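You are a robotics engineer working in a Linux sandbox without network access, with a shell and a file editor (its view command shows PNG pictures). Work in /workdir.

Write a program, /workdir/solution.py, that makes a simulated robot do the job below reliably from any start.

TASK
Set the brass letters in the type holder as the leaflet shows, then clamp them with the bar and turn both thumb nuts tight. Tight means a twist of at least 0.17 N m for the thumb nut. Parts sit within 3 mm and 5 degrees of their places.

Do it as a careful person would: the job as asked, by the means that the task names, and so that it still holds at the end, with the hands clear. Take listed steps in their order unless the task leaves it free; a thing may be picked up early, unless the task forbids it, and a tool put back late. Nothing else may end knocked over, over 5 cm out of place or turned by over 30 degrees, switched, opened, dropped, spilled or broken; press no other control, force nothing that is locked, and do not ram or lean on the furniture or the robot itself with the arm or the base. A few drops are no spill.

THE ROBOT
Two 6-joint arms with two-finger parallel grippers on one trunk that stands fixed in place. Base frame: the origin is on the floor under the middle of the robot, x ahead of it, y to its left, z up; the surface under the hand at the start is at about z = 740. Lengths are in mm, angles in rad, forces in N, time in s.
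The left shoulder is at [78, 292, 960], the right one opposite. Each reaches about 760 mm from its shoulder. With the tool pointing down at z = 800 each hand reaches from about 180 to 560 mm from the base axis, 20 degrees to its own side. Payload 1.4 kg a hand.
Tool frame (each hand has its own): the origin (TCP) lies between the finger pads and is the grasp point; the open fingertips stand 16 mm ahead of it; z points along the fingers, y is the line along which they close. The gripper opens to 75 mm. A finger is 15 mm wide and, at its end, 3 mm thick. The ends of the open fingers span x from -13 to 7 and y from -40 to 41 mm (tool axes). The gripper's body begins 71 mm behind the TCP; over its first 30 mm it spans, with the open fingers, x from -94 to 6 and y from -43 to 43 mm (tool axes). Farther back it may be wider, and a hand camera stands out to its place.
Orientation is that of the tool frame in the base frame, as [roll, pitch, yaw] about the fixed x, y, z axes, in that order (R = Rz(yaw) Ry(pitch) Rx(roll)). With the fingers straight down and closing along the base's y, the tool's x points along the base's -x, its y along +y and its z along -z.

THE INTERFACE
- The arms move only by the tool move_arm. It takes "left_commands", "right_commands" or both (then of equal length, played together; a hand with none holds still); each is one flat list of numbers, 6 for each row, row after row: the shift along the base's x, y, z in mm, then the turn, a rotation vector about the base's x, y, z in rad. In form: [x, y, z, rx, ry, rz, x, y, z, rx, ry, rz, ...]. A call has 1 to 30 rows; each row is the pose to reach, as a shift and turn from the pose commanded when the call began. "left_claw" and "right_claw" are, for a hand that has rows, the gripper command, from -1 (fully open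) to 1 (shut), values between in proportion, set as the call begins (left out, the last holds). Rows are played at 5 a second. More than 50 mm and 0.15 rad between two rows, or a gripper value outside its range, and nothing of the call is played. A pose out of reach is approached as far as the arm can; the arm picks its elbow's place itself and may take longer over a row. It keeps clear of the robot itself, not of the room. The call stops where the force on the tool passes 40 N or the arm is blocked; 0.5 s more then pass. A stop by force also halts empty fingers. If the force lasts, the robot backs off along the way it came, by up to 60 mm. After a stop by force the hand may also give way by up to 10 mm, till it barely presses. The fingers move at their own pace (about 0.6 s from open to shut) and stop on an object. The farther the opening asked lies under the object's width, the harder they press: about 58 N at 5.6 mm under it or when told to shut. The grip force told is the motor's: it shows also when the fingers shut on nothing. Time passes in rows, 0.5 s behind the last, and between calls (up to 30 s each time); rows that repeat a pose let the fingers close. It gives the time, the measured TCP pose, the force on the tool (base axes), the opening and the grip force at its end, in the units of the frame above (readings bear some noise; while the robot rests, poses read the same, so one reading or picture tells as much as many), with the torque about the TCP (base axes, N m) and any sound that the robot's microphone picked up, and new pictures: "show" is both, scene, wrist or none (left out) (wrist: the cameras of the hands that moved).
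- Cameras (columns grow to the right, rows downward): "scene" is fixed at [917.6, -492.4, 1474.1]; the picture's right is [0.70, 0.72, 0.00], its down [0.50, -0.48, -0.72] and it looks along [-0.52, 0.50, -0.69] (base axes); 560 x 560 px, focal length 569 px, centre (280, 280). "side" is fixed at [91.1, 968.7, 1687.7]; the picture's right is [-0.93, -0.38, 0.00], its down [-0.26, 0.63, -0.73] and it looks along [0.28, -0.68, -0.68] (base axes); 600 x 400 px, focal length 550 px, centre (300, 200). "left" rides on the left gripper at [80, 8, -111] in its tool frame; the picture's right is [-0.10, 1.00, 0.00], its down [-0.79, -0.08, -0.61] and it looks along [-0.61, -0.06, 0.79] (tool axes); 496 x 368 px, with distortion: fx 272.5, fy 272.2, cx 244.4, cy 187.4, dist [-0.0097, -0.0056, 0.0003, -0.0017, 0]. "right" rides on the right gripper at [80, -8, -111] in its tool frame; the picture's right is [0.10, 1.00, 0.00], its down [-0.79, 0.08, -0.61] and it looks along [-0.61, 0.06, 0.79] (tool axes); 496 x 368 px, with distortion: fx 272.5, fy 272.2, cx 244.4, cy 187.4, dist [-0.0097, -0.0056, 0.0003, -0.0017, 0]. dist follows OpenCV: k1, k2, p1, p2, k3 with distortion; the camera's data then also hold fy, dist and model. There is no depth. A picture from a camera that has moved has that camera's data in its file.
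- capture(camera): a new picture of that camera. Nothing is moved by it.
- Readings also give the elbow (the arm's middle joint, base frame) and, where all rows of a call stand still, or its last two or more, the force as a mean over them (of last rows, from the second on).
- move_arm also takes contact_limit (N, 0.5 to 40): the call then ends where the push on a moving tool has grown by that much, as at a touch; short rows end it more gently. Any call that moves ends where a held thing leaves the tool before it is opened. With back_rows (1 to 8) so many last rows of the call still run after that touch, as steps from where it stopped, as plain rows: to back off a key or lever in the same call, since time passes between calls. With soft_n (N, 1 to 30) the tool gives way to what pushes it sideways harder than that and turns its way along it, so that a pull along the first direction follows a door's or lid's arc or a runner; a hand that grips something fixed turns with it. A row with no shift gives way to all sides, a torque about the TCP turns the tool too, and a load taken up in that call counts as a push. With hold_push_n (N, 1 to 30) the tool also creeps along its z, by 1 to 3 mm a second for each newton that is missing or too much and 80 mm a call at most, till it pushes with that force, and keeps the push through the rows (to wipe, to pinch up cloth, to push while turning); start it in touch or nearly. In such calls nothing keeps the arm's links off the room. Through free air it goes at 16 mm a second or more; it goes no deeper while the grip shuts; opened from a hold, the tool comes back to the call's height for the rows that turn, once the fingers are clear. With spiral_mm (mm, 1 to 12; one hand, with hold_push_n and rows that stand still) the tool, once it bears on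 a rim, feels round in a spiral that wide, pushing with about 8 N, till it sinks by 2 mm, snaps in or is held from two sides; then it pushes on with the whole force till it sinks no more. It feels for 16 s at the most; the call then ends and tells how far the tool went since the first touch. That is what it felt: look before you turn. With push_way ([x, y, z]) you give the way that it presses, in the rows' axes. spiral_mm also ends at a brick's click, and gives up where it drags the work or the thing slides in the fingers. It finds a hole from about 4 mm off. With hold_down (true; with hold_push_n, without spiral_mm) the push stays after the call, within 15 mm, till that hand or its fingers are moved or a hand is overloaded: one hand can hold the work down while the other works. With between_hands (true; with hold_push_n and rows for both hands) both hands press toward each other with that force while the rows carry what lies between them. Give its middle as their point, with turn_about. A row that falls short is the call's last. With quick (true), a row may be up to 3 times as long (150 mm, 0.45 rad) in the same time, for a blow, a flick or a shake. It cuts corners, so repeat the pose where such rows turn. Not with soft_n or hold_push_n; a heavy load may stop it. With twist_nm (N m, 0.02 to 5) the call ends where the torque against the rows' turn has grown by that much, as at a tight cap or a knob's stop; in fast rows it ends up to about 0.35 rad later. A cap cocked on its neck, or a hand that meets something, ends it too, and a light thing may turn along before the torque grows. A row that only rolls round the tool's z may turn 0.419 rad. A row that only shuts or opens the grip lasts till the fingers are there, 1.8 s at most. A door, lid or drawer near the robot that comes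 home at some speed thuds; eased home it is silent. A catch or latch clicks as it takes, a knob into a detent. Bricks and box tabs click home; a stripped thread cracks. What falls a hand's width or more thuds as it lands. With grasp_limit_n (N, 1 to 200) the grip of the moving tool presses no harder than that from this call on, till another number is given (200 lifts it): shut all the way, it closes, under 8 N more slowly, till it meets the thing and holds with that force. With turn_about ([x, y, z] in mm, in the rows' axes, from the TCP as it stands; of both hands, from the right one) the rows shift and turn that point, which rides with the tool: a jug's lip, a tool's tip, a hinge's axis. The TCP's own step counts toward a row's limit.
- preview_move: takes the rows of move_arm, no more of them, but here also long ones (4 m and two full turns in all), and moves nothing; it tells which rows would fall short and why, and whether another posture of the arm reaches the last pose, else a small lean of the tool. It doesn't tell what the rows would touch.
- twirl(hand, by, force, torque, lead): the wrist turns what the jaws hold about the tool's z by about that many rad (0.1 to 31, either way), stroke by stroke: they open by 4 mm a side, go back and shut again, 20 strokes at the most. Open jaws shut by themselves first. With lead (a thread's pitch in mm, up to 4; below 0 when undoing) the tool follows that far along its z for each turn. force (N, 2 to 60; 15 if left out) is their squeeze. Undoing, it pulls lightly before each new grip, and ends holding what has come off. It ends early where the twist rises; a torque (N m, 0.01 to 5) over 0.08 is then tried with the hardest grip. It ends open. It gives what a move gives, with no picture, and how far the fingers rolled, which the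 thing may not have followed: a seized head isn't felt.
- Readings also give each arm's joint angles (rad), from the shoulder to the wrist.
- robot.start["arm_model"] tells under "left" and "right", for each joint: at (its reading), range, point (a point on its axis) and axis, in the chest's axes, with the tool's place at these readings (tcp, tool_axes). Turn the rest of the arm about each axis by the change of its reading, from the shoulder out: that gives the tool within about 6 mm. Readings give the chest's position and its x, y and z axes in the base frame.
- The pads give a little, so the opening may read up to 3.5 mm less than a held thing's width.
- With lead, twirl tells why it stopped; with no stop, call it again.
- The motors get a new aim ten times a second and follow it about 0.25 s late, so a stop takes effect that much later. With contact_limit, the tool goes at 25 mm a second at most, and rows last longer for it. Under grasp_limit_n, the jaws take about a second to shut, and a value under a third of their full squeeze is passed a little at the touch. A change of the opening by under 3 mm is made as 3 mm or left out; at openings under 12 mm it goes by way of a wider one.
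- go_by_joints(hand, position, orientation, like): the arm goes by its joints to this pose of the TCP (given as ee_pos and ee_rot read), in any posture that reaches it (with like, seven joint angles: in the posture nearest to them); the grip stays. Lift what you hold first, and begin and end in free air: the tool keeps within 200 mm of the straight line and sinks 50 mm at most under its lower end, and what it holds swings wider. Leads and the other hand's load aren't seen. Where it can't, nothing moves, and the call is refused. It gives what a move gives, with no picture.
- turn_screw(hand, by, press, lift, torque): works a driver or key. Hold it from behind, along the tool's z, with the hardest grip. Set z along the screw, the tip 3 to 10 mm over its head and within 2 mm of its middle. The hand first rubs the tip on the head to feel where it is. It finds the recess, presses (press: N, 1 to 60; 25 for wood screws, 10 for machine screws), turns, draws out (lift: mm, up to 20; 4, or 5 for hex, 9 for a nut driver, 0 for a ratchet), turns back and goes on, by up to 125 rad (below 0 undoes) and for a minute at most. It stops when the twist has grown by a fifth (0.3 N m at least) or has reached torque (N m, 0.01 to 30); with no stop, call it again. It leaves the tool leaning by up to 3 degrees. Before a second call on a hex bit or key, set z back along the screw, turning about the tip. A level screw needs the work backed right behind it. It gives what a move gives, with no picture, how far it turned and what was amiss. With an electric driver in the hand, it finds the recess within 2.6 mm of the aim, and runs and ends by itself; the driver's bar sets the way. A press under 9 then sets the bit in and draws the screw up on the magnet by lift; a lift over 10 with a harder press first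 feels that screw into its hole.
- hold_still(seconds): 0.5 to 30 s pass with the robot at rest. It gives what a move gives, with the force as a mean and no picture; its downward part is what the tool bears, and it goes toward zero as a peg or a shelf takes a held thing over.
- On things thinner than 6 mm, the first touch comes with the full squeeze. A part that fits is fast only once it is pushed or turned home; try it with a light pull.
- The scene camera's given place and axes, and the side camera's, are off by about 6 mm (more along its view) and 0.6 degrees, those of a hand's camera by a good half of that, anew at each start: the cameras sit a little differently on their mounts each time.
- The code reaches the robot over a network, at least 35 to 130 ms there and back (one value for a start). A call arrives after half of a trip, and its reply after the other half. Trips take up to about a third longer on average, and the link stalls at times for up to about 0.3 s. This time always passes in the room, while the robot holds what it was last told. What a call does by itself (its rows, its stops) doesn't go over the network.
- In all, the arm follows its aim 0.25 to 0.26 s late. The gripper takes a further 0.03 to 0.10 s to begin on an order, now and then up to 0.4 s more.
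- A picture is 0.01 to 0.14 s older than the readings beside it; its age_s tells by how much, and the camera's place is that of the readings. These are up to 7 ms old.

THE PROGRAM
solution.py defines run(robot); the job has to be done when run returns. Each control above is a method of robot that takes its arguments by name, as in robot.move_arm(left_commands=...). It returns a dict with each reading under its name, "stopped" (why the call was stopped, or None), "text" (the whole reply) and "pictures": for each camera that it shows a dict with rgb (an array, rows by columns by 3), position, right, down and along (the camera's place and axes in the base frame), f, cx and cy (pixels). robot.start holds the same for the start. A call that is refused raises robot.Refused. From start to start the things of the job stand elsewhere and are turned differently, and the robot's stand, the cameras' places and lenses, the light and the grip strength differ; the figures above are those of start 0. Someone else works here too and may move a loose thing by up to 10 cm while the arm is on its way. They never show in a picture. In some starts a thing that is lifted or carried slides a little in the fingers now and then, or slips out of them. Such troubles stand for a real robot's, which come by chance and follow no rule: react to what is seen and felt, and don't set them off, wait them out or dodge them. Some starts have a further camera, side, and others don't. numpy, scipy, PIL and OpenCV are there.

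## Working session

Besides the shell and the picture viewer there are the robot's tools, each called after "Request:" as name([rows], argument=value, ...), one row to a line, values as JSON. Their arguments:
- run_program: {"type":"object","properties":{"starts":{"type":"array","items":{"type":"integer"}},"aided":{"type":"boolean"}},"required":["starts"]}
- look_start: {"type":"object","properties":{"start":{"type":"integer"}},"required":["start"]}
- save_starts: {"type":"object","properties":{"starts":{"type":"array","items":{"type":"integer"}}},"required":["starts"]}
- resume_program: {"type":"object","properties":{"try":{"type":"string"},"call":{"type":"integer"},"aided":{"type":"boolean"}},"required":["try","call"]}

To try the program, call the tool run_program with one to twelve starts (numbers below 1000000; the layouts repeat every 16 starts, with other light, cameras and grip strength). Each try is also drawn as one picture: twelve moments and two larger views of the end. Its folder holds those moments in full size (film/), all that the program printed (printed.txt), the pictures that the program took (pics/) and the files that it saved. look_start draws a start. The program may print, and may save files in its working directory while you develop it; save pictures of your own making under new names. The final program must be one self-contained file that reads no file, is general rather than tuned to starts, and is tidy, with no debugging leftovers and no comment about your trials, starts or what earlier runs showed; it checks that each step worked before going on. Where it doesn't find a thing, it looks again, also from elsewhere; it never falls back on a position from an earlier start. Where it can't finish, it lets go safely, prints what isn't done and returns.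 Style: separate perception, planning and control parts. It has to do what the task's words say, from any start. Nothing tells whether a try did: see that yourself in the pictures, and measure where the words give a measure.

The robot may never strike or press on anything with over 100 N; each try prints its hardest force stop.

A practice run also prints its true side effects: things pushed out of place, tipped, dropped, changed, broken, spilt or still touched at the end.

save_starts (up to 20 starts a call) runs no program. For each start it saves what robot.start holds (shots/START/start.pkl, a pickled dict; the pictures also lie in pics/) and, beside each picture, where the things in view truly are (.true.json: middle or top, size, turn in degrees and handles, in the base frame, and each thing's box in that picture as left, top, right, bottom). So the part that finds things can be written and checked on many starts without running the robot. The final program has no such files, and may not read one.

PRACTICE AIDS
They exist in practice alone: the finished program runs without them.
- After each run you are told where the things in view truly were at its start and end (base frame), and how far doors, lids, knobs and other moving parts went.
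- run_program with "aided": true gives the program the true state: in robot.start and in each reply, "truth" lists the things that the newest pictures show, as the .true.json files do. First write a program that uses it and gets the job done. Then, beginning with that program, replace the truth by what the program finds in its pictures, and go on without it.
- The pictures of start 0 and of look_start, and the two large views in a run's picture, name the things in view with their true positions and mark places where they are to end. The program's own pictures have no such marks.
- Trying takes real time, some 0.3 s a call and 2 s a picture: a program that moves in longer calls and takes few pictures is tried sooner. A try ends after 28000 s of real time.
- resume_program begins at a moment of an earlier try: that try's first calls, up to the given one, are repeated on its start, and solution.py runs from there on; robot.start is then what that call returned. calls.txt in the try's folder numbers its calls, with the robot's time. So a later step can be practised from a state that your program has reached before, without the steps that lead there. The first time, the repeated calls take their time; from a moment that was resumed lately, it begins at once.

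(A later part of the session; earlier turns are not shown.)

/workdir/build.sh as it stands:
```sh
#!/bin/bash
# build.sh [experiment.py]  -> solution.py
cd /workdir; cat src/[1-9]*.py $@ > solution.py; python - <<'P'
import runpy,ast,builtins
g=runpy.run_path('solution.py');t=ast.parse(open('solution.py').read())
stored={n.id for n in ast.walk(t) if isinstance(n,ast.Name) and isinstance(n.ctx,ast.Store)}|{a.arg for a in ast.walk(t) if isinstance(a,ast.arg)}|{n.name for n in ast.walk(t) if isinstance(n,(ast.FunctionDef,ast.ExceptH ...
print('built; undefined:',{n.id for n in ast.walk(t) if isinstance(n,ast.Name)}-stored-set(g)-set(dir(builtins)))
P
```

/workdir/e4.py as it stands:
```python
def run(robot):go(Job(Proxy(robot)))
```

```bash
cd /workdir && cat src/90_job.py
```

```text
# ======================================================================================
# The job
# ======================================================================================


class Job(Worker):
    """Decides from the state of the table what to do next, till all is done."""

    PARTS = 19  # sixteen blocks, the bar and two nuts
    PATIENCE = 60  # steps that may pass without progress

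    def __init__(self, robot):
        super().__init__(robot)
        self.places = [slot_places(*row) for row in ROWS]
        self.rows = [[] for _ in ROWS]  # the blocks that stand in their places
        self.nuts = [None, None]  # the nuts on the studs
        self.untightened = [0, 1, 0]  # the first nut is tried again once the second has drawn the bar down
        self.proofed = self.upset = False
        self.spots, self.searched = [], 0

    def loose(self, kind):
        return [thing for thing in self.world.things if thing.kind == kind and thing.read and not thing.done]

    def make(self, move):
        self.pick(move)
        self.put(self.hands[move.side], move.target)

    def clear(self, thing):
        """Take one step toward having a part read and standing free."""
        if not thing.read and thing.looks < 3:
            return self.inspect(thing)
        move = plan_away(self.world, thing)
        if move:
            return self.make(move)
        self.make_room(thing)

    def make_room(self, thing):
        """Move away a neighbour that keeps the fingers from a part. If that is no help, take the part anyhow."""
        thing.barred = []
        others = [other for other in self.world.things if other is not thing and not other.done
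                  and other.kind not in ("bar", *SPARES) and norm(other.middle - thing.middle) < 70]
        for other in sorted(others, key=lambda other: norm(other.middle - thing.middle)):
            if not other.read and other.looks < 3:
                return self.inspect(other)
            move = plan_away(self.world, other)
            if move:
                return self.make(move)
        if thing.looks < 2 or thing.kind in ("bar", "lump"):
            return self.inspect(thing)
        ground = max(self.world.grounds(thing.middle + 15 * way)[-1] for way in (X, -X, Y, -Y))
        thing.kind, thing.pose = "lump", resting("lump", RESTS[0], thing.middle, ground)
        thing.read, thing.looks = False, 3
        thing.distrust()
        self.clear(thing)

    def search(self):
        """Look at the next stretch of the table, beginning where a part last went missing."""
        if self.searched and not self.spots:  # what is missing may have been taken for another letter
            for thing in self.world.things:
                thing.votes = {}
        if self.world.lost is not None or not self.spots:
            centre = self.world.holder[:3, 3] if self.world.lost is None else self.world.lost
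            self.spots, self.searched, self.world.lost = plan_search(self.world, centre), 0, None
        self.searched += 1
        self.peek(self.spots.pop(0), 280)

    def seek(self):
        """Take one step toward finding a part that is needed and not known."""
        things = sorted(self.world.things, key=lambda thing: thing.looks)
        unread = [thing for thing in things if not thing.read]
        unsure = [thing for thing in things if thing.kind in WIDTHS and not thing.done and thing.lead < 9 and thing.looks < 2]
        if unread and unread[0].looks < 3:
            self.inspect(unread[0])
        elif len(things) < self.PARTS and (self.world.lost is not None or self.searched < 6):
            self.search()
        elif unread:
            self.clear(unread[self.mishaps % len(unread)])
        elif unsure:
            self.inspect(unsure[0])
        else:
            self.search()

    def set_letter(self, row, places):
        letter, place = places[len(row)]
        blocks = self.loose(letter)
        strays = [thing for thing in self.world.things if not thing.done and self.world.on_holder(thing)]
        moves = [plan_letter(self.world, block, place) for block in blocks if not strays or strays == [block]]
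        move = min(filter(None, moves), key=lambda move: move.cost, default=None)
        if move and move.thing.lead < 3.5 and move.thing.looks < 2:
            self.inspect(move.thing)
        elif move and move.last:
            self.pick(move)
            self.seat(self.hands[move.side], move.target, len(row) == len(places) - 1)
            if self.confirm(self.hands[move.side], letter, move.target):
                move.thing.pose, move.thing.done, move.thing.looks = move.target, True, 0
                row.append(move.thing)
                self.world.doubt = False
            else:
                move.thing.distrust()
        elif move:
            self.make(move)
        elif strays:
            self.clear(max(strays, key=lambda thing: thing.middle[1] + 3 * thing.middle[2] - 8 * thing.looks))
        elif blocks:
            self.clear(blocks[0])
        else:
            self.seek()

    def confirm(self, hand, letter, place):
        """Whether a letter stands at its place, as seen from where the hand is or else from above."""
        if self.world.stands(self.look(hand, False), letter, place):
            return True
        view = self.peek(carry(place, TYPE_HEIGHT * Z), 170)
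        return bool(view and self.world.stands(view, letter, place))

    def proofread(self):
        """Read both rows anew. From a letter that is not as it should be, the rest of its row counts as loose."""
        view = self.peek(carry(self.world.holder, TYPE_HEIGHT * Z), 200)
        for row in self.rows:
            for count, block in enumerate(row):
                if not (view and self.world.stands(view, block.kind, block.pose)
                        or self.confirm(self.nearest_hands(block.middle)[0], block.kind, block.pose)):
                    for other in row[count:]:
                        other.done = False
                    block.distrust()
                    del row[count:]
                    self.peek(block.middle, 170)
                    break
        self.world.doubt = False

    @property
    def bar(self):
        return next((thing for thing in self.world.things if thing.kind == "bar"), None)

    def seek_bar(self):
        """Look for the bar, first where it was last seen, then all over the table."""
        centre = self.calibration.fixture(2)[:3, 3] if self.world.lost is None else self.world.lost
        views, self.world.lost = [], None
        for spot in plan_search(self.world, centre):
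            views += filter(None, [self.peek(spot, 350)])
            if views and self.world.find_bar(views[-3:]):
                return

    def view_bar(self, bar):
        """Look at each end of the bar from two sides, and if need be from two others. Tells whether both were found."""
        across, ends, holes = bar.pose[:3, 0] * np.copysign(1, bar.pose[0, 0]), carry(bar.pose, STUDS), [None, None]
        for end in sorted((0, 1), key=lambda end: self.nearest_hands(ends[end])[0].side not in self.out):
            for distance, slants in ((170, (0, 0.65)), (200, (0.9, 0.25))):
                if holes[end] is None:
                    views = [self.peek(ends[end], distance, aslant * across - Z, observe=False) for aslant in slants]
                    holes[end] = find_bar_end(views, bar.pose, STUDS[end]) if all(views) else None
        return self.world.locate_bar(bar, holes)

    def set_bar(self):
        world, bar = self.world, self.bar
        if not bar:
            return self.seek_bar()
        if not self.view_bar(bar):
            world.things.remove(bar)
            world.lost = bar.middle
            return None
        offsets = world.holes(bar) - STUDS - BAR_SEAT * Z
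        if (abs(offsets) > (8, 45, 26)).any():
            move = plan_bar(world, bar)
            if not move:
                return self.make_room(bar)
            self.pick(move)
            return self.lay_bar(self.hands[move.side], move.target)
        ends = np.flatnonzero(norm(offsets) > 4)
        moves = [(move, end) for end in ends for move in [plan_bar_end(world, bar, end)] if move]
        if moves:  # an end that has fallen short of its stud comes first
            self.lower_bar_end(*min(moves, key=lambda entry: entry[0].cost + offsets[entry[1], 2] / 4))
        elif not len(ends):
            bar.pose, bar.done = world.holder @ pose(BAR_SEAT * Z), True

    def view_nut(self, end):
        """The height of the nut on a stud, as seen from aside; None if there is none."""
        view = self.peek(carry(self.world.holder, STUDS[end] + THREAD_TOP * Z), 170, (0.5, 0, -1))
        return view and self.world.nut_height(view, end)

    def note_nut(self, end, height):
        """Take note of what sits on a stud: a nut at this height, or nothing."""
        world = self.world
        world.things = [thing for thing in world.things if world.stud_under(thing) != end]
        self.nuts[end] = height and Thing("nut", world.holder @ pose(STUDS[end] + height * Z), True, done=True)
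        world.things += filter(None, [self.nuts[end]])

    def set_nut(self, end):
        if any(self.world.stud_under(thing) == end for thing in self.world.things):
            height = self.view_nut(end)
            if height:
                return self.note_nut(end, height)
        nuts = self.loose("nut")
        plans = [plan for plan in (plan_nut(self.world, nut, end) for nut in nuts if nut.upright) if plan[0]]
        move, stroke = min(plans, key=lambda plan: plan[0].cost, default=(None, None))
        if move and move.last:
            self.pick(move)
            self.start_nut(self.hands[move.side], stroke, move.grasp)
            self.note_nut(end, THREAD_TOP)
        elif move:
            self.make(move)
        elif nuts:
            self.clear(nuts[self.mishaps % len(nuts)])
        else:
            self.seek()

    def tighten(self, end):
        nut = self.nuts[end]
        stroke = min(sum(plan_strokes(self.world, end, [nut]), []), key=lambda stroke: stroke.cost)
        height, torque = self.run_down(stroke, end)
        height = height or self.view_nut(end)
        self.note_nut(end, height)
        if not height:
            self.world.lost = nut.middle
        elif torque >= self.TIGHT and height < CLAMPED + 2.5:
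            self.untightened.pop(0)

    def advance(self):
        """Do the next thing that needs doing."""
        unset = [(row, places) for row, places in zip(self.rows, self.places) if len(row) < len(places)]
        covered = self.bar and self.world.on_holder(self.bar) and not unset
        if not self.surveyed:
            self.survey()
        elif not covered and (self.world.doubt or not (unset or self.proofed)):
            self.proofread()
            self.proofed = not unset
        elif unset:
            self.proofed = False
            self.set_letter(*unset[0])
        elif not (self.bar and self.bar.done):
            self.set_bar()
        elif self.nuts[self.untightened[0]]:
            self.tighten(self.untightened[0])
        else:
            self.set_nut(self.untightened[0])

    def undone(self):
        """What is still to be done, in words."""
        steps = [f"setting {word[len(row):]} of {word}" for row, (word, *_) in zip(self.rows, ROWS) if len(row) < len(word)]
        steps += [] if self.bar and self.bar.done else ["laying the bar"]
        return steps + [f"tightening the {('right', 'left')[end]} nut" for end in sorted(set(self.untightened))]

    def attempt(self, step):
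        """Take a step, after clearing up from a mishap in the one before. Tells whether it went through."""
        try:
            if self.upset:
                self.recover()
            self.upset = False
            step()
        except Exception as trouble:  # whatever it was, things are looked at anew
            print(f"Trying again: {trouble}.")
            self.upset, self.mishaps = True, self.mishaps + 1
        return not self.upset

    def withdraw(self):
        for side in sorted(self.out):
            self.park(self.hands[side])

    def run(self):
        best, idle = 0, 0
        while self.undone() and idle < self.PATIENCE:
            self.attempt(self.advance)
            progress = sum(thing.done for thing in self.world.things) + 3 - len(self.untightened)
            best, idle = (progress, 0) if progress > best else (best, idle + 1)
        if not any(self.attempt(self.withdraw) for _ in range(4)):
            for hand in self.hands.values():
                hand.grip(OPEN)
        print("Not done: " + "; ".join(self.undone()) + "." if self.undone() else "The type is set and clamped.")


def run(robot):
    Job(robot).run()
```

```bash
cd /workdir && ./build.sh dev/rec.py e4.py && cat src/45_world.py
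```

```text
built; undefined: set()
# ======================================================================================
# Perception: keeping track of the parts
# ======================================================================================


@dataclass(eq=False)
class Thing:
    """A loose part. While its face has not been read, its kind is a guess from its outline."""

    kind: str
    pose: np.ndarray
    read: bool = False
    sure: bool = False  # its face was read in a close and clear view
    grain: float = 9.0  # mm a pixel in the view that gave its pose
    seen: int = 0  # the number of the view that last showed it
    looks: int = 0
    done: bool = False
    views: list = field(default_factory=list)
    barred: list = field(default_factory=list)  # hands and grasps that failed on it where it is
    votes: dict = field(default_factory=dict)  # for each letter, what the views so far say for it

    @property
    def middle(self):
        return carry(self.pose, SHAPES[self.kind].middle)

    @property
    def upright(self):
        return self.pose[2, 2] > 0.99

    @property
    def leans(self):
        return (RESTS[:, 2, :3] @ self.pose[2, :3]).max() < 0.99

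    @property
    def lead(self):
        """How much more speaks for its letter than for any other."""
        return min([self.votes.get(self.kind, 0) - vote for kind, vote in self.votes.items() if kind != self.kind], default=0)

    def distrust(self):
        self.sure, self.votes = False, {}

    def solids(self):
        return [box(self.pose, low, high) for low, high in SHAPES[self.kind].boxes]


class World:
    """What the program believes about the table."""

    def __init__(self, start):
        self.chains = {side: Chain(start, side) for side in SIDES}
        mounts = {}
        for side in SIDES:
            turn = Rotation.from_euler("xyz", start[f"{side}_ee_rot"]).as_rotvec()
            mounts[side] = inv(pose(start[f"{side}_ee_pos"], turn)) @ camera_pose(start["pictures"][side])
        self.calibration = Calibration(self.chains, mounts)
        self.things = []
        self.views = 0
        self.lost = None  # where a part last went missing
        self.doubt = False  # a part that was set may have been upset since

    @property
    def holder(self):
        return self.calibration.fixture(0)

    def pieces(self):
        return [piece for thing in self.things for piece in pieces_of(thing.kind, thing.pose)]

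    def walls(self):
        """The tall things that stand still."""
        return robot_solids(self.chains) + (leaflet_solids(self.holder) if self.calibration.known[0] else [])

    def space(self, without=(), holder=True):
        solids = self.walls()
        if self.calibration.known[0] and holder:
            solids.append(box(self.holder, (-HOLDER_HALF[0], -HOLDER_HALF[1], 0), (*HOLDER_HALF, SPINE)))
            solids += [box(self.holder, (-3, y - 3, 0), (3, y + 3, STUD_TOP)) for y in (-STUD_Y, STUD_Y)]
        for index in (1, 2):
            if self.calibration.known[index]:
                solids.append(box(self.calibration.fixture(index), (*np.negative(TRAY_HALF), 0), (*TRAY_HALF, FELT - TABLE)))
        if self.calibration.known[2]:
            solids += [box(self.calibration.fixture(2), (x - 6, -100, 0), (x + 6, -50, 16)) for x in (-60, 60)]
        return Space(solids + [solid for thing in self.things if thing not in without for solid in thing.solids()])

    def grounds(self, point):
        """The heights of the level tops that a part with its middle over this point may rest on."""
        local = abs(carry(inv(self.holder), point))[:2]
        if (local < HOLDER_HALF).all():
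            return [TABLE + FLOOR, TABLE + RAIL] if local[1] < ROWS[0][2] else [TABLE + RAIL]
        for index in (1, 2):
            local = abs(carry(inv(self.calibration.fixture(index)), point))[:2]
            if self.calibration.known[index] and (local < TRAY_HALF).all():
                return [FELT]
        return [TABLE]

    def may_lean(self, point):
        """Whether there is anything round a point for a nut to lean on."""
        ring = point + carry(spin(Z, np.arange(12) * np.pi / 6), 17 * X)
        ring[:, 2] = min(self.grounds(spot)[0] for spot in ring) + 4
        own = [thing for thing in self.things if norm((thing.middle - point)[:2]) < 14]
        return self.space(own).clearance(np.eye(4), np.c_[ring, np.zeros(12)]) < 3

    def on_table(self, points):
        local = (points - self.holder[:3, 3]) @ self.holder[:3, :3]
        behind = (local[..., 0] > 146) & (abs(local[..., 1] + 38) < 215)
        return (local[..., 0] > -235) & (local[..., 0] < 260) & (abs(local[..., 1]) < 560) & ~behind

    def in_sight(self, view, point):
        """Whether a point lies over the table, with no wall between it and the camera."""
        for place, half in self.walls():
            eye, end = carry(inv(place), np.array([view.eye, point]))
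            enter, leave = passage(eye[None], end - eye, -half, half)
            if max(enter[0], 0) < min(leave[0], 1):
                return False
        return bool(self.on_table(point))

    def masks(self, view, point, thing=None):
        """The pixels that other things hide in front of a point, and those that they take up at all."""
        others = [other for other in self.things if other is not thing and other.kind != "lump"
                  and (other.kind == "bar" or unit(other.middle - view.eye) @ unit(point - view.eye) > 0.9)]
        nearer = [other for other in others if other.kind != "bar"
                  and norm((other.middle - view.eye)[:2]) < norm((point - view.eye)[:2])]
        paint = lambda things, grow: view.paint([p for t in things for p in pieces_of(t.kind, t.pose)], grow)
        return view.hidden | paint(nearer, 0), view.hidden | paint(others, 2)

    def lower(self, view, kind, place, height):
        """Move a part along the line of sight till its lowest corner is at this height."""
        ray = carry(place, SHAPES[kind].middle * (1, 1, 1.6)) - view.eye
        return shifted(place, ray * (height - carry(place, SHAPES[kind].corners)[:, 2].min()) / min(ray[2], -1.0))

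    def refine(self, view, kind, place, masks, face=True):
        """Fit a part freely; if it then nearly rests on a level top, make it rest there."""
        fit = fit_part(view, kind, place, FREE, masks, face=face)
        ups = RESTS[:, 2, :3] @ fit.pose[:3, :3].T
        up = ups[np.argmax(ups[:, 2])]
        low = carry(fit.pose, SHAPES[kind].corners)[:, 2].min()
        vague = 1 + 2 * (kind == "nut")  # a disc tells little of its distance and its tilt
        if up[2] < np.cos((7 + 3 * vague) * DEG) and (kind != "nut" or self.may_lean(place[:3, 3])):
            for height in (TABLE, FELT):  # it leans on something, with its lowest corner on the ground
                laid = self.lower(view, kind, fit.pose, height)
                foot = min(carry(laid, SHAPES[kind].corners), key=lambda corner: corner[2])
                if abs(height - low) < 6 * vague ** 1.4 and height in self.grounds(foot):
                    fit.pose = laid
                    break
            return fit
        centre = pose(SHAPES[kind].middle * (1, 1, 1.6))
        place = nudge(fit.pose @ centre, np.r_[0, 0, 0, np.cross(up, Z)]) @ inv(centre)
        for height in sorted((TABLE, TABLE + FLOOR, FELT, TABLE + RAIL), key=lambda height: abs(height - low)):
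            laid = self.lower(view, kind, place, height)
            close = abs(height - low) < 0.03 * vague * norm(laid[:3, 3] - view.eye) + 2
            if close and height in self.grounds(carry(laid, SHAPES[kind].middle)):
                return fit_part(view, kind, laid, LEVEL, masks, (2, 2, 2), face)
        return fit

    def read(self, view, faces, reach, turns, masks, kinds=tuple(WIDTHS), least=0.935, votes=None):
        """The best fit of a glyph or a nut near any of these poses of a face; None if nothing fits.

        One letter may pass for another in a single view. With votes, the letter must be the best in all views together.
        """
        guesses = [guess for place in faces if face_sight(view, place)[0] > 0.35
                   for guess in read_face(view, place, reach, kinds, turns, masks[0])[:4] if guess[1] > 0.55]
        fits = [self.refine(view, kind, place, masks) for kind, _, place in guesses]

        def holds(fit):  # a clear glyph needs no outline, and a clear outline makes up for a dull glyph
            if fit.kind == "nut":
                return fit.face > least and not fit.outline < 0.45
            if fit.outline < 0.15:
                return fit.face > min(least + 0.2, 0.99 if fit.kind == "I" else 0.97)
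            return fit.face > least - 0.04 * (fit.outline > 0.7 and self.grain(view, fit.pose) < 1.25)

        scores = {kind: max([0] + [evidence(kind, fit.face) for fit in fits if fit.kind == kind and fit.face > 0])
                  for kind in kinds}
        fits = [fit for fit in fits if holds(fit) and cover(view, fit.kind, fit.pose, masks)[0] > 0.15]
        if fits and votes is not None:
            votes.update({kind: votes.get(kind, 0) + max(scores[kind] - max(scores.values()), -6) for kind in kinds})
            fits = [fit for fit in fits if fit.kind == max(votes, key=votes.get)]
        return max(fits, key=lambda fit: evidence(fit.kind, fit.face), default=None)

    def guess(self, view, thing, masks):
        """The lying block or tilted nut whose outline agrees best with all close views of a thing."""
        ground = self.grounds(thing.middle)[-1]
        laid = lambda kind, rest, yaws, z=ground: [
            (kind, place) for place in resting(kind, spin(Z, np.multiply(yaws, DEG)) @ rest, thing.middle, z)]
        lying = [guess for kind in "ILTV" for rest in RESTS[[1, 3]] for guess in laid(kind, rest, range(0, 360, 15))]
        on_face = [guess for kind in "ILTV" for guess in laid(kind, RESTS[5], range(0, 180, 20))]
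        nuts = laid("nut", RESTS[0], [0]) + laid("nut", RESTS[1], range(0, 180, 20))
        if self.may_lean(thing.middle):
            nuts += [guess for tilt in (22, 38) for guess in laid("nut", spin(X, tilt * DEG), range(0, 360, 30), TABLE)]
        guesses = [(thing.kind, thing.pose)] * (thing.kind != "lump") + match_outlines(view, lying, 14, masks[1])[:7]
        flip = lambda kind, place: nudge(place @ pose(SHAPES[kind].middle), np.pi * np.eye(6)[5]) @ pose(-SHAPES[kind].middle)
        guesses += [(kind, flip(kind, place)) for kind, place in guesses[:4]]
        guesses += match_outlines(view, on_face, 14, masks[1])[:2] + match_outlines(view, nuts, 14, masks[1])[:5]
        thing.views = thing.views[-3:] + [view]
        all_masks, scored = [self.masks(seen, thing.middle, thing) for seen in thing.views], []
        for kind, place in guesses:
            scores = []
            for seen, seen_masks in zip(thing.views, all_masks):
                fit = fit_part(seen, kind, place, LEVEL, seen_masks, (4, 2, 2), face=False)
                scores.append(agreement(seen, fit, seen_masks))
                place = fit.pose
            scored.append((np.mean(scores), kind, place))
        return sorted(scored, key=lambda entry: -entry[0])

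    def identify(self, view, thing):
        """Try to tell what an unread thing is."""
        masks, ground = self.masks(view, thing.middle, thing), self.grounds(thing.middle)[-1]
        under = lambda height: pose(view.on_level(view.project(thing.middle), ground + 0.6 * height) * (1, 1, 0) + ground * Z)
        fit = self.read(view, [under(NUT_HEIGHT)], 14, [0], masks, ("nut",))
        fit = fit or self.read(view, [under(TYPE_HEIGHT)], 18, np.arange(0, 360, 15) * DEG, masks, votes=thing.votes)
        if not fit and norm(thing.middle - view.eye) < 240:
            guesses = self.guess(view, thing, masks)
            ends = [place @ end for _, kind, place in guesses[:4] if kind != "nut" and abs(place[2, 2]) < 0.5
                    for end in (np.eye(4), pose(BODY_HEIGHT * Z, np.pi * X))]
            fit = self.read(view, ends, 8, np.arange(4) * np.pi / 2, masks, votes=thing.votes)
            nuts = [place for _, kind, place in guesses[:3] if kind == "nut"]
            fit = fit or self.read(view, nuts, 6, [0], masks, ("nut",))
            score, thing.kind, thing.pose = guesses[0]
            if not fit and score > max([0.65] + [other + 0.12 for other, kind, _ in guesses if kind != "nut"]):
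                fit = self.refine(view, "nut", thing.pose, masks, face=False)  # no block is that round
            if score < 0.5:
                thing.kind, thing.pose = "lump", resting("lump", RESTS[0], thing.middle, ground)
        if fit:
            self.take(thing, view, fit)

    def take(self, thing, view, fit):
        flipped = fit.kind in REVERSIBLE and fit.pose[:3, 0] @ thing.pose[:3, 0] < 0
        thing.kind, thing.pose, thing.read, thing.views = fit.kind, fit.pose @ spin(Z, np.pi * flipped), True, []
        thing.grain, thing.seen = self.grain(view, fit.pose), self.views
        thing.sure |= thing.grain < 1.1 and fit.face > 0.96

    @staticmethod
    def grain(view, place):
        return norm(place[:3, 3] - view.eye) / view.focal[0] / max(face_sight(view, place)[0], 0.3) ** 0.5

    def follow(self, view, thing):
        """Check a known thing against a view. Tells whether it is still there."""
        masks = self.masks(view, thing.middle, thing)
        inside, _, showing = cover(view, thing.kind, thing.pose, masks)
        if showing < 0.8:
            return True
        if inside < 0.08:
            return False
        if thing.done:
            return True
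        if not thing.read:
            self.identify(view, thing)
            thing.seen = self.views
            return True
        grain, cosine = self.grain(view, thing.pose), face_sight(view, thing.pose)[0]
        if cosine > 0.4 and grain < 1.3:
            block, fit = thing.kind in WIDTHS, None
            if block and thing.lead < 9:
                fit = self.read(view, [thing.pose], 6, [0, np.pi], masks, votes=thing.votes)
            fit = fit or self.read(view, [thing.pose], 6, [0], masks, (thing.kind,), 0.68 if block and thing.sure else 0.935)
            better = fit and fit.kind != thing.kind or grain < max(1.3 * thing.grain, 0.8)
            if fit and fit.face > 0.85 and (better or norm(fit.pose[:3, 3] - thing.pose[:3, 3]) > 5):
                self.take(thing, view, fit)
            if fit or block:
                return bool(fit) or showing < 0.97 or cosine < 0.6
        if (thing.kind == "nut" or not thing.upright) and norm(thing.middle - view.eye) < 220:
            fit = self.refine(view, thing.kind, thing.pose, masks, face=False)
            if fit.outline > 0.55:
                thing.pose, thing.seen = fit.pose, self.views
            return not fit.outline < 0.25
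        return True

    def discover(self, view):
        """Add the brass in a view that no known thing explains."""
        tried = []
        rims = view.paint([carry(self.calibration.fixture(index), rim) for index in (1, 2) for rim in TRAY_RIMS], 2)
        for _ in range(20):
            known = view.paint(self.pieces() + tried, 4)
            loose = ((view.brass > 0.6) & ~view.glare & (known == 0) & (view.hidden == 0)).astype(np.uint8)
            loose = cv2.morphologyEx(cv2.morphologyEx(loose, cv2.MORPH_OPEN, np.ones((2, 2))), cv2.MORPH_CLOSE, np.ones((5, 5)))
            depth = cv2.distanceTransform(np.pad(loose, 1), cv2.DIST_L2, 3)[1:-1, 1:-1]
            count, labels, stats, centres = cv2.connectedComponentsWithStats(loose)
            blobs = []
            for label in range(1, count):
                own = depth * (labels == label)
                core = np.argwhere(own > 0.7 * own.max())[:, ::-1]
                pixel = core[np.argmin(norm(core - centres[label]))]
                point = view.on_level(pixel, TABLE + 18)
                scale = norm(point - view.eye) / view.focal[0]
                if (own.max() * scale > 4.5 and 130 < stats[label, 4] * scale ** 2 < 5000 and scale < 1.35
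                        and rims[labels == label].mean() < 0.85  # bright wood is nearly as yellow as brass
                        and unit(view.eye - point)[2] > 0.55 and self.in_sight(view, point)):
                    blobs.append((scale, point))
            blobs = [blob for blob in blobs if all(norm((blob[1] - thing.middle)[:2]) > 14 for thing in self.things)]
            if not blobs:
                return
            point = min(blobs, key=lambda blob: blob[0])[1]
            thing = Thing("lump", resting("lump", RESTS[0], point, self.grounds(point)[-1]), seen=self.views)
            tried += pieces_of(thing.kind, thing.pose)
            self.things.append(thing)
            self.identify(view, thing)
            self.merge(thing)
            if thing in self.things:
                tried.pop()

    def find_bar(self, views):
        """Search views for a bright strip with the bar's outline."""
        steel = lambda rgb: np.minimum(rgb.min(-1), 170) / 170 * ~is_blue(rgb)
        on_tray = lambda points: (abs(carry(inv(self.calibration.fixture(2)), points)[..., :2]) < TRAY_HALF).all(-1)
        masks = [view.hidden for view in views]
        for near, height in ((on_tray, FELT + 8), (self.on_table, FELT), (self.on_table, TABLE + RAIL + 12)):
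            tried = []
            for _ in range(3):
                fresh = lambda points: near(points) & np.all([depth_in(points, solid) > 0 for solid in tried], 0)
                found, _ = find_patch(views, steel, np.array(BAR_HALF), height + BAR_HEIGHT, 3.0, fresh, range(0, 180, 3))
                place = pose((*found[:2], height), found[2] * Z)
                tried.append(box(place, (-25, -160, -50), (25, 160, 50)))
                place = fit_edges(views, masks, BAR_SIDES, place, [9, 0, 6, 0.03, 0.003, 0.06], (12, 8, 5))[0]
                fit = fit_bar(views, masks, place, [3, 0, 3, 0.01, 0.001, 0.02], 2, 40)
                if fit.outline > 0.66 and not fit.face < 0.2:
                    self.things = [thing for thing in self.things if thing.kind != "bar"] + [Thing("bar", fit.pose, True)]
                    return self.things[-1]
        return None

    def follow_bar(self, view, bar):
        """Check the bar against a view. Tells whether it is still there."""
        mask = view.hidden | view.paint([piece for thing in self.things if thing is not bar and thing.middle[2] > bar.middle[2]
                                         for piece in pieces_of(thing.kind, thing.pose)], 1)
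        if view.shows(view.project(carry(bar.pose, BAR_SIDES.points)), mask).mean() < 0.35:
            return True
        return not fit_bar([view], [mask], bar.pose, [2, 0, 2, 0.005, 0.001, 0.02], 7, 0).outline < 0.4

    def holes(self, bar):
        """Where the bar's holes are in the holder, the right one first."""
        holes = carry(inv(self.holder) @ bar.pose, STUDS)
        return holes[np.argsort(holes[:, 1])]

    def locate_bar(self, bar, holes):
        """Place the bar by where its holes were seen. Tells whether that fits."""
        if any(hole is None for hole in holes) or abs(norm(holes[1] - holes[0]) - 2 * STUD_Y) > 5:
            return False
        for hole in holes:
            by_stud = norm((carry(self.holder, STUDS) - hole)[:, :2]).min() < 20
            levels = TABLE + np.array([BAR_SEAT, STUD_TOP] if by_stud else [0, FELT - TABLE, RAIL, FLOOR + TYPE_HEIGHT])
            level = levels[np.argmin(abs(levels - hole[2]))]
            hole[2] = level if abs(level - hole[2]) < 5 else hole[2]
        bar.pose = bar_between(*holes)
        return True

    def nut_height(self, view, end):
        """The height of the underside of a nut on a stud; None if the view shows no nut there."""
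        masks, spread = (view.hidden, view.hidden), np.diag([0.5, 0.5, 5, 0, 0, 0])
        fits = [fit_part(view, "nut", self.holder @ pose(STUDS[end] + height * Z), spread, masks, (5, 3, 2, 2), False)
                for height in np.arange(CLAMPED - 2, STUD_TOP + 2, 3)]
        fit = max(fits, key=lambda fit: agreement(view, fit, masks))
        return fit.pose[2, 3] - TABLE if agreement(view, fit, masks) > 0.5 else None

    def find_held(self, view, thing):
        """Where a held part sits between the fingers; None if it does not show.

        The picture tells little along the line of sight, so the grasp is trusted unless the part has clearly slid.
        """
        axes, masks = np.kron(np.eye(2), view.tool[:3, :3]), (view.hidden, view.hidden)
        snug = axes * [0.8, 0.3, 0.8, 0.006, 0.015, 0.006]
        slid = np.c_[axes * [1.5, 0.3, 1.5, 0.006, 0.08, 0.006], axes[:, [0, 2]] @ axes[2, [0, 2]] * 4]
        if thing.kind == "bar":
            fit = fit_bar([view], [view.hidden], thing.pose, [0.3, 0, 1, 0.03, 0.003, 0.006], 0, 20)
            return fit if fit.outline > 0.5 else None
        if not thing.read:
            return None
        if thing.kind == "nut":  # in the hand's shadow its bore hardly shows
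            fits = [fit_part(view, "nut", thing.pose, snug, masks, (5, 3, 2, 2), False)]
            fits += [fit_part(view, "nut", shifted(thing.pose, -drop * Z), slid, masks, (5, 3, 2, 2), False) for drop in (0, 5)]
            fit = max(fits, key=lambda fit: agreement(view, fit, masks) + 0.15 * (fit is fits[0]))
            return fit if fit.outline > 0.25 and cover(view, "nut", fit.pose, masks)[0] > 0.6 else None
        shows = lambda fit: fit.face > 0.88 or (fit.outline > 0.4 and not fit.face < 0.7)
        fit = fit_part(view, thing.kind, thing.pose, snug, masks, (5, 3, 2, 2))
        if shows(fit) and norm(gap(fit.pose, thing.pose)[:3]) < 2.5:
            return fit
        starts = [thing.pose]
        if face_sight(view, thing.pose)[0] > 0.35:
            starts.append(read_face(view, thing.pose, 9, (thing.kind,), [0], view.hidden)[0][2])
        fits = [fit_part(view, thing.kind, start, slid, masks, (8, 5, 3, 2, 2)) for start in starts]
        fit = max(fits, key=lambda fit: np.nan_to_num(fit.face) + 0.1 * np.nan_to_num(fit.outline))
        return fit if shows(fit) else None

    def pinpoint(self, view, thing):
        """A thing's pose as it stands to the camera of this view, trusting the picture more than the heights."""
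        if thing.kind == "bar":
            fit = fit_bar([view], [view.hidden], thing.pose, [2, 0, 0, 0, 0, 0.007], 4, 6)
            return fit.pose if fit.outline > 0.6 else thing.pose
        masks = self.masks(view, thing.middle, thing)
        fit = fit_part(view, thing.kind, thing.pose, np.diag([4, 4, 1.5, 0.01, 0.01, 0.08]), masks, (3, 2, 2),
                       thing.read and thing.kind != "nut")
        return fit.pose if fit.face > 0.8 or fit.outline > 0.5 else thing.pose

    def on_holder(self, thing):
        """Whether a part reaches over the holder, or stands hard by its slots."""
        points = abs(carry(inv(self.holder) @ thing.pose, SHAPES[thing.kind].points))
        return bool((points[:, :2] < np.add(HOLDER_HALF, (4, 0))).all(1).any())

    def stud_under(self, thing):
        """The end at whose stud a part seems to sit; None if it is at neither."""
        near = norm(carry(inv(self.holder), thing.middle) - STUDS - THREAD_TOP * Z) < 25
        return int(np.argmax(near)) if near.any() else None

    def stands(self, view, kind, place):
        """Whether a view shows this letter, rather than any other, within the tolerance of this pose."""
        if face_sight(view, place)[0] < 0.6:
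            return False
        guesses = read_face(view, place, 6, tuple(WIDTHS), [0, np.pi], view.hidden)
        rivals = [guess for guess in guesses[:2] if guess[0] != kind]
        fit, *others = [fit_part(view, letter, found, LEVEL, (view.hidden, 1 + view.hidden), (2, 2, 2))
                        for letter, _, found in read_face(view, place, 6, (kind,), [0], view.hidden) + rivals]
        if any(evidence(other.kind, other.face) > evidence(kind, fit.face) + 2 for other in others):
            return False
        error = gap(fit.pose, place)
        return fit.face > 0.85 and norm(error[:3]) < 2.8 and norm(error[3:]) < 5 * DEG

    def crowded(self, place, kind):
        """Whether a part at this pose would meet another."""
        points = carry(place, SHAPES[kind].points)
        return any(depth_in(points, solid).min() < 4 for thing in self.things for solid in thing.solids())

    def settled(self, thing):
        """The pose to which a part falls that was let go on an edge."""
        turn = shifted(thing.pose, -thing.pose[:3, 3])
        if thing.kind == "nut":
            return resting("nut", RESTS[0], thing.middle, self.grounds(thing.middle)[0])
        ups = RESTS[:, 2, :3] @ turn[:3, :3].T
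        axis = np.cross(ups[np.argmax(ups[:, 2])], Z)
        fallen = thing.middle + 17 * np.cross(axis, Z)
        return resting(thing.kind, spin(unit(axis), np.arcsin(norm(axis))) @ turn, fallen, self.grounds(fallen)[0])

    def merge(self, thing):
        """Of things that take up the same place, keep one that is set, or else this one."""
        clashes = lambda a, b: b.kind != "bar" and norm(a.middle - b.middle) < (23 if "lump" in (a.kind, b.kind) else 13)
        if any(other.done and clashes(thing, other) for other in self.things):
            self.things.remove(thing)
        else:
            reach = lambda other: 22 if other.kind == "lump" and thing.read else 11
            self.things = [other for other in self.things if other is thing or other.done or other.kind == "bar"
                           or norm((other.middle - thing.middle)[:2]) > reach(other)]

    def observe(self, view):
        """Bring the things up to date with a view."""
        self.views += 1
        for thing in sorted(self.things, key=lambda thing: (not thing.read, norm(thing.middle - view.eye))):
            near = norm(thing.middle - view.eye) < 370 and unit(view.eye - thing.middle)[2] > 0.35
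            if thing not in self.things or not near or thing.kind == "bar" and (thing.done or self.on_holder(thing)):
                continue
            if view.shows(view.project(thing.middle)) and self.in_sight(view, thing.middle):
                there = self.follow_bar(view, thing) if thing.kind == "bar" else self.follow(view, thing)
                if thing.done:
                    self.doubt |= not there
                elif not there:
                    self.things.remove(thing)
                    self.lost = thing.middle if thing.read else self.lost
                elif thing.seen == self.views:
                    self.merge(thing)
        self.discover(view)
```

```bash
cd /workdir && cat src/70_hand.py src/80_skills.py
```

```text
# ======================================================================================
# Control: one arm with soft, sticking joints
# ======================================================================================


class Interrupted(Exception):
    """A step did not go as meant; the job looks at things anew."""


class Hand:
    """Moves one arm along joint paths, making up for its friction, and takes its pictures."""

    STIFFNESS = np.array([80.0, 80, 80, 10, 10, 10])  # N m / rad
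    SAG = np.array([0, -0.17, -0.18, 0, 0, 0]) * DEG
    SWAY = np.array([1, 1, -1, 1, 1, 1])

    def __init__(self, robot, side, chain, calibration):
        self.robot, self.side, self.chain, self.calibration = robot, side, chain, calibration
        self.read(robot.start)
        self.aim = chain.tool(self.q)  # the pose last commanded, as far as it is known
        self.aim_known = False
        self.stickiness = np.ones(6)
        self.lash = np.zeros(6)
        self.bias = np.eye(4)  # from the calibrated pose to the one last seen; good nearby only
        self.held, self.hold, self.width = None, np.eye(4), 0.0  # a part, its pose in the tool, its width

    def read(self, reply):
        get = lambda name: np.array(reply[f"{self.side}_{name}"], float)
        self.q = self.chain.joints(pose(get("ee_pos"), Rotation.from_euler("xyz", get("ee_rot")).as_rotvec()))
        self.opening = float(get("opening"))
        self.reply = reply

    @property
    def tool(self):
        return self.bias @ self.calibration.tool(self.side, self.q, self.lash)

    def joints(self, tool):
        return self.calibration.joints(self.side, inv(self.bias) @ tool)

    def can_take(self, tools):
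        return bool((self.chain.slack(self.joints(tools)) > 0.025).all())

    def balls(self, opening=None):
        """The hand and what it holds."""
        balls = hand_points(max(self.opening, opening or 0))
        if self.held is None:
            return balls
        points = carry(self.hold, SHAPES[self.held.kind].points[::5])
        return np.vstack([balls, np.c_[points, np.zeros(len(points))]])

    def friction(self, q):
        """How far each joint trails its command before it moves."""
        usual = np.broadcast_to([0.42, 0.25, 0.85, 0.78, 0.9, 0.7], np.shape(q)).copy()
        usual[..., 1] += 0.112 * abs(self.chain.mechanics(q)[2][..., 1])
        return usual * DEG * self.stickiness

    def lean(self, q, force=(0, 0, 0), torque=(0, 0, 0)):
        """How far the command must lie from q to bear the load and exert this force and torque."""
        load = WEIGHTS.get(self.held.kind, 0.9) if self.held else 0.0
        wrench = np.r_[(np.asarray(force, float) + load * Z) / 1000, torque]
        return self.SAG + wrench @ self.chain.mechanics(q)[1] / self.STIFFNESS

    def _rows(self, tools):
        rows, last = gap(tools, self.aim), 0 * Z
        for row in rows:  # a turn goes on beyond half a circle without a jump
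            last = row[3:] = min(row[3:], row[3:] - 2 * np.pi * unit(row[3:]), key=lambda turn: norm(turn - last))
        return [float(value) for value in rows.ravel()]

    def reaches(self, path):
        """Whether the robot would follow this joint path without meeting itself."""
        some = np.linspace(0, len(path) - 1, min(len(path), 30)).round().astype(int)
        try:
            reply = self.robot.preview_move(**{f"{self.side}_commands": self._rows(self.chain.tool(path[some]))})
        except self.robot.Refused:
            return False
        return "every row is in reach" in reply["text"]

    def play(self, commands, opening=None, **options):
        """Command these joint angles, one a row."""
        commands = np.clip(commands, self.chain.limits[:, 0] + 0.003, self.chain.limits[:, 1] - 0.003)
        tools, last = [], self.aim
        for tool in self.chain.tool(commands):
            step = gap(tool, last)
            count = int(max(norm(step[:3]) / 48, norm(step[3:]) / 0.145)) + 1
            tools += [nudge(last, step * (k + 1) / count) for k in range(count)]
            last = tool
        if opening is not None:
            options[f"{self.side}_claw"] = float(np.clip(1 - 2 * opening / OPEN, -1, 1))
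        for part in np.array_split(np.array(tools), (len(tools) + 29) // 30):
            self.read(self.robot.move_arm(**{f"{self.side}_commands": self._rows(part)}, **options))
            self.aim = part[-1]
            trouble = self.reply["stopped"] or next((text for text in ("out of reach", "short") if text in self.reply["text"]), None)
            if trouble:
                self.forget_aim()
                raise Interrupted(f"the {self.side} arm stopped: {trouble}")

    def glide(self, path, opening=None, force=(0, 0, 0), free=True):
        """Follow a joint path, a point a row, leading each joint by its friction."""
        path = np.asarray(path)
        steps = np.diff(np.vstack([self.q, path]), axis=0)
        ahead = steps + np.vstack([steps[1:], 0 * steps[:1]])
        way = np.clip(ahead / (0.12 * DEG), -1, 1)
        commands = path + self.lean(path[-1], force)
        led = commands + 0.85 * way * self.friction(path)
        self.play([*led, led[-1], led[-1], commands[-1]], opening)
        self.lash = np.where(abs(way[-1]) == 1, way[-1], self.lash)
        if free and self.aim_known and len(path) > 2:
            steady = (abs(way[-3:].sum(0)) == 3) & (abs(steps[-3:].sum(0)) > 1.5 * DEG)
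            behind = (path[-1] - self.q) * way[-1] / self.friction(self.q)
            self.stickiness = np.clip(self.stickiness + 0.15 * steady * np.clip(behind, -0.5, 0.5), 0.65, 1.5)

    def shaken(self, q, rows, high=1.55, low=0.7, joints=1.0):
        """Commands that rock the joints about q, ever less, so that friction lets them find it."""
        swing = np.linspace(high, low, rows) * (-1.0) ** (np.arange(rows) // 2)
        return [*(q + swing[:, None] * self.SWAY * joints * self.friction(q)), q]

    def settle(self, q, rows, high=1.55):
        """Come to rest at q, from nearby. Where the arm ends up tells where it is commanded to."""
        self.play(self.shaken(q + self.lean(q), rows, high))
        self.lash = np.zeros(6)
        error = gap(self.chain.tool(self.q), self.chain.tool(q))
        self.aim = nudge(self.aim, error * (np.interp(norm(error[:3]), (2, 4), (0.25, 0.6)) if self.aim_known else 1.0))

    def forget_aim(self):
        self.aim, self.aim_known = self.chain.tool(self.q + self.SAG), False

    def find_aim(self):
        """Learn, in free air, which pose the arm is commanded to."""
        for last in (False, False, False, True):
            if not self.aim_known:
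                q = np.clip(self.q, self.chain.limits[:, 0] + 0.07, self.chain.limits[:, 1] - 0.07)
                self.settle(q, 20)
                self.aim_known = last or abs(self.q - q).max() < 0.6 * DEG

    def line(self, goals, step=12.0):
        """Joint path of straight moves through true tool poses."""
        start, tools = self.tool, []
        for goal in np.reshape(goals, (-1, 4, 4)):
            whole = gap(goal, start)
            count = int(max(norm(whole[:3]) / step, norm(whole[3:]) * 250 / step)) + 1
            tools.append(nudge(start, np.outer(np.arange(1, count + 1) / count, whole)))
            start = goal
        if not self.can_take(np.concatenate(tools)):
            raise Interrupted(f"the {self.side} arm does not reach that far")
        return self.joints(np.concatenate(tools))

    def go(self, goals, step=12.0, force=(0, 0, 0), free=True):
        self.glide(self.line(goals, step), force=force, free=free)

    def way_up(self, shift):
        """Joint path up by a shift; where the arm is too short for that, it swings back from the shoulder."""
        path = [self.q]
        for q in self.joints(shifted(self.tool, np.outer(np.arange(1, 5) / 4, shift))):
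            path.append(q if self.chain.slack(q) > 0.025 else path[-1] - shift[2] / 1800 * np.eye(6)[1])
        return np.array(path[1:])

    def retreat(self):
        """Draw back from the work, and forward as well if the robot's own body is in the way."""
        back = gap(standoff(self.tool), self.tool)[:3]
        ways = [self.way_up(shift) for shift in (back, LIFT * (Z + 0.4 * X), LIFT * (Z + X))]
        self.glide(next(filter(self.reaches, ways), ways[0]))

    def is_caught(self, load=0 * Z):
        """Pull upward lightly. Tells whether the hand stays where it is."""
        low = self.tool
        self.glide(self.way_up(9 * Z), force=load, free=False)
        return gap(self.tool, low)[2] < 3

    def arrive(self, goal, within):
        """Go to a pose in free air and come to rest close to it."""
        self.go(goal)
        for rows in (8, 14):
            error = gap(goal, self.tool)
            if norm(error[:3]) + 20 * norm(error[3:]) > within:
                self.settle(self.joints(goal), rows)

    def close_in(self, goal):
        """Make up what still lacks to a pose, rocking only gently, for the fingers are round a part."""
        for _ in range(3):
            if norm(gap(goal, self.tool)[:3]) > 2.5:
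                self.settle(self.line(goal)[-1], 6, 1.3)

    def press(self, goal, force, rows=8, high=1.3):
        """Bear on what is in the way at a pose, with a force, shaking off the joints' friction."""
        q = self.line(goal)[-1]
        self.play(self.shaken(q + self.lean(q, force), rows, high))

    def twist(self):
        """The torque with which what the hand holds resists a clockwise turn."""
        return self.reply[f"{self.side}_ft_torque"][2]

    def relax(self):
        """Stop bearing on anything."""
        self.play([self.q + self.lean(self.q)] * 2)

    def grip(self, opening, force=200.0, rows=2):
        """Open or shut the fingers while the arm holds still."""
        self.read(self.robot.move_arm(**{f"{self.side}_commands": [0.0] * 6 * rows, "grasp_limit_n": force,
                                         f"{self.side}_claw": float(np.clip(1 - 2 * opening / OPEN, -1, 1))}))

    def picture(self):
        return self.robot.capture(camera=self.side)["pictures"][self.side]


# ======================================================================================
# Control: going about and looking
# ======================================================================================


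class Scout:
    """Moves the hands about the table, one at a time, and looks at things with them."""

    def __init__(self, robot):
        self.robot = robot
        self.world = World(robot.start)
        self.calibration = self.world.calibration
        self.hands = {side: Hand(robot, side, self.world.chains[side], self.calibration) for side in SIDES}
        self.out = set(SIDES)  # hands that are not parked
        self.surveyed, self.mishaps = False, 0

    def travel(self, hand, goals, opening=None):
        """Go to the first of these joint goals that has a clear route. Tells whether one had."""
        if len(goals):
            for side in self.out - {hand.side}:
                self.park(self.hands[side])
            self.out.add(hand.side)
        return self._move(hand, goals, opening)

    def _move(self, hand, goals, opening=None):
        space, balls = self.world.space(), hand.balls(opening)
        for goal in goals[:12]:
            routes = plan_route(self.calibration, hand.side, space, balls, hand.q, goal)
            for path, _ in zip(routes, range(4)):
                if hand.reaches(path):
                    hand.bias = np.eye(4)
                    hand.glide(path, opening)
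                    hand.find_aim()
                    return True
        return False

    def travel_to(self, hand, tool, opening=None):
        goal = self.calibration.joints(hand.side, tool)
        if not (hand.chain.slack(goal) > 0.025 and self.travel(hand, [goal], opening)):
            raise Interrupted(f"the {hand.side} arm finds no way there")

    def park(self, hand):
        outward = np.sign(hand.chain.base[1])
        rests = [pointing_down((290, y * outward, 960), turn * outward) for y, turn in ((420, 0.4), (480, 0.7))]
        if not self._move(hand, hand.chain.joints(np.array(rests)), OPEN):
            raise Interrupted(f"the {hand.side} arm finds no way to its rest")
        self.out.discard(hand.side)

    def look(self, hand, observe=True):
        """Take a picture, and learn from it where the hand, what it holds and the things round it are."""
        view, held = View(hand.picture(), hand.side, hand.opening), hand.held
        covers = self.world.pieces() + (pieces_of(held.kind, hand.tool @ hand.hold) if held else [])
        view.support = self.calibration.locate(view, hand.q, hand.lash, covers)
        hand.bias = view.tool @ inv(self.calibration.tool(hand.side, hand.q, hand.lash))
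        if held:
            held.pose = view.tool @ hand.hold
            view.held = self.world.find_held(view, held)
            if view.held:
                held.pose, hand.hold = view.held.pose, inv(view.tool) @ view.held.pose
            view.hidden |= view.paint(pieces_of(held.kind, held.pose), 4 if view.held else 16)
        if observe:
            self.world.observe(view)
        return view

    def look_at(self, hand, target, distance, sight=-Z, yaw=None, observe=True):
        """Go where the camera sees a point and take a picture; None if this hand cannot."""
        goals = plan_vantage(self.calibration, hand.side, self.world.space(), hand.balls(OPEN), hand.q,
                             np.asarray(target, float), distance, unit(np.asarray(sight, float)), yaw)
        return self.look(hand, observe) if self.travel(hand, goals, OPEN) else None

    def nearest_hands(self, point):
        return sorted(self.hands.values(), key=lambda hand: norm(hand.chain.base - point) - 60 * (hand.side in self.out))

    def peek(self, point, distance, sight=-Z, observe=True):
        """Look at a point with whichever hand can."""
        views = (self.look_at(hand, point, distance + more, sight, None, observe)
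                 for more in (0, 60) for hand in self.nearest_hands(point))
        return next(filter(None, views), None)

    def inspect(self, thing):
        """Have one more close look at a thing whose face is unread: from above, or at one of its ends."""
        thing.looks += 1
        normal = thing.pose[:3, 2] * (1, 1, 0)
        if norm(normal) < 0.5:
            normal = carry(spin(Z, 2.1 * thing.looks), -X) * (thing.looks > 1)
        elif thing.looks % 2 == 0:
            normal = -normal
        self.peek(thing.middle, 170, -normal - 0.9 * Z)

    def survey(self):
        """Calibrate both hands, find the fixtures and go over the trays."""
        for side in SIDES[::-1]:
            self.learn_fingers(self.hands[side], self.find_holder(self.hands[side]))
        self.calibration.anchor()
        for side in SIDES:
            views = self.scan_tray(self.hands[side])
            if side == "right":
                self.world.find_bar(views)
            for view in views[::-1]:
                self.world.observe(view)
            for _ in range(3):
                for thing in [thing for thing in self.world.things if not thing.read]:
                    if thing in self.world.things and not thing.read and thing.looks < 3:
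                        self.inspect(thing)
        self.surveyed = True

    def find_holder(self, hand):
        """Find the holder by its red stripe, and calibrate this hand on it."""
        calibration, outward = self.calibration, np.sign(hand.chain.base[1])
        places = [np.array([x, y, TABLE]) for y in (-50, 150, -250) for x in (440, 540, 340)]
        place = self.world.holder[:3, 3] if calibration.known[0] else places.pop(0)
        middle = (STRIPE[0] + STRIPE[1]) / 2
        for attempt in range(14):
            sight = unit(np.array([0.45, -(0.25, 0.1, 0.4)[attempt % 3] * outward, -1]))
            goals = plan_vantage(calibration, hand.side, self.world.space(), hand.balls(), hand.q,
                                 place - (10 + 15 * (attempt % 2)) * X, 370, sight, 0.0)
            stripe = None
            if self.travel(hand, goals):
                view = View(hand.picture(), hand.side, hand.opening)
                calibration.foresee(view, hand.q, hand.lash)
                stripe = find_stripe(view)
            if stripe is None:
                place = places[attempt % len(places)]
                continue
            ends = view.on_level(stripe[0], TABLE + RAIL)
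            yaw = heading(ends[1] - ends[0]) - np.pi / 2
            place = carry(pose(ends.mean(0), yaw * Z), (-middle, 0, -RAIL))
            if stripe[1]:
                if not any(calibration.records.values()):
                    calibration.add_fixture(0, [*place[:2], yaw])
                hint = np.array([[middle, -STRIPE[2], RAIL], [middle, STRIPE[2], RAIL]]), stripe[0]
                if calibration.locate(view, hand.q, hand.lash, hint=hint) > 150:
                    break
        else:
            raise Interrupted("the type holder was not found")
        views = [view]
        for y, distance, sight, yaw in ((0, 300, (0.5, -0.3, -1), 0), (20, 270, (0.2, -0.6, -1), -45),
                                        (0, 220, (0.1, -0.5, -1), -90), (70, 240, (0.5, -0.1, -1), -60),
                                        (60, 220, (0.6, -0.2, -1), 25), (90, 260, (0.3, 0, -1), -10)):
            views.append(self.look_at(hand, carry(self.world.holder, (0, y * outward, RAIL)), distance,
                                      np.multiply(sight, (1, outward, 1)), yaw * outward * DEG, False))
        return [view for view in views if view]

    def scan_tray(self, hand):
        """Pictures that cover the tray on this hand's side and the table round it."""
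        calibration, outward = self.calibration, np.sign(hand.chain.base[1])
        index, views = 1 + SIDES.index(hand.side), []
        aside = lambda points: carry(inv(self.world.holder), points)[..., 1] * outward > HOLDER_HALF[1]
        for x, y, yaw in ((-30, 290, 0), (-100, 290, 20), (40, 290, -20), (-30, 400, 0), (-30, 220, 0)):
            if calibration.known[index]:
                break
            views.append(self.look_at(hand, carry(self.world.holder, (x, y * outward, 0)), 400, -Z, yaw * outward * DEG, False))
            found, share = find_patch([view for view in views if view], is_blue, np.array(FELT_HALF), FELT, 4.0, aside)
            if share > 0.6:
                calibration.add_fixture(index, found)
                views[-1] = self.look(hand, False)
        if not calibration.known[index]:
            raise Interrupted(f"the {hand.side} tray was not found")
        for x, y in ((-150, -90), (-150, 90), (-20, 100), (120, 90), (120, -90), (-20, -90)):
            target = carry(calibration.fixture(index), (x, y * outward, 20))
            views.append(self.look_at(hand, target, 270, -Z, 0.0, False))
        return [view for view in views if view]

    def learn_fingers(self, hand, views):
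        """The fingers stay dark while the background changes: fit the camera to their outline."""
        blend = copy(views[0])
        blend.rgb = np.percentile([view.rgb for view in views], 75, axis=0).astype(np.float32)
        return self.calibration.fit_fingers(blend)
```

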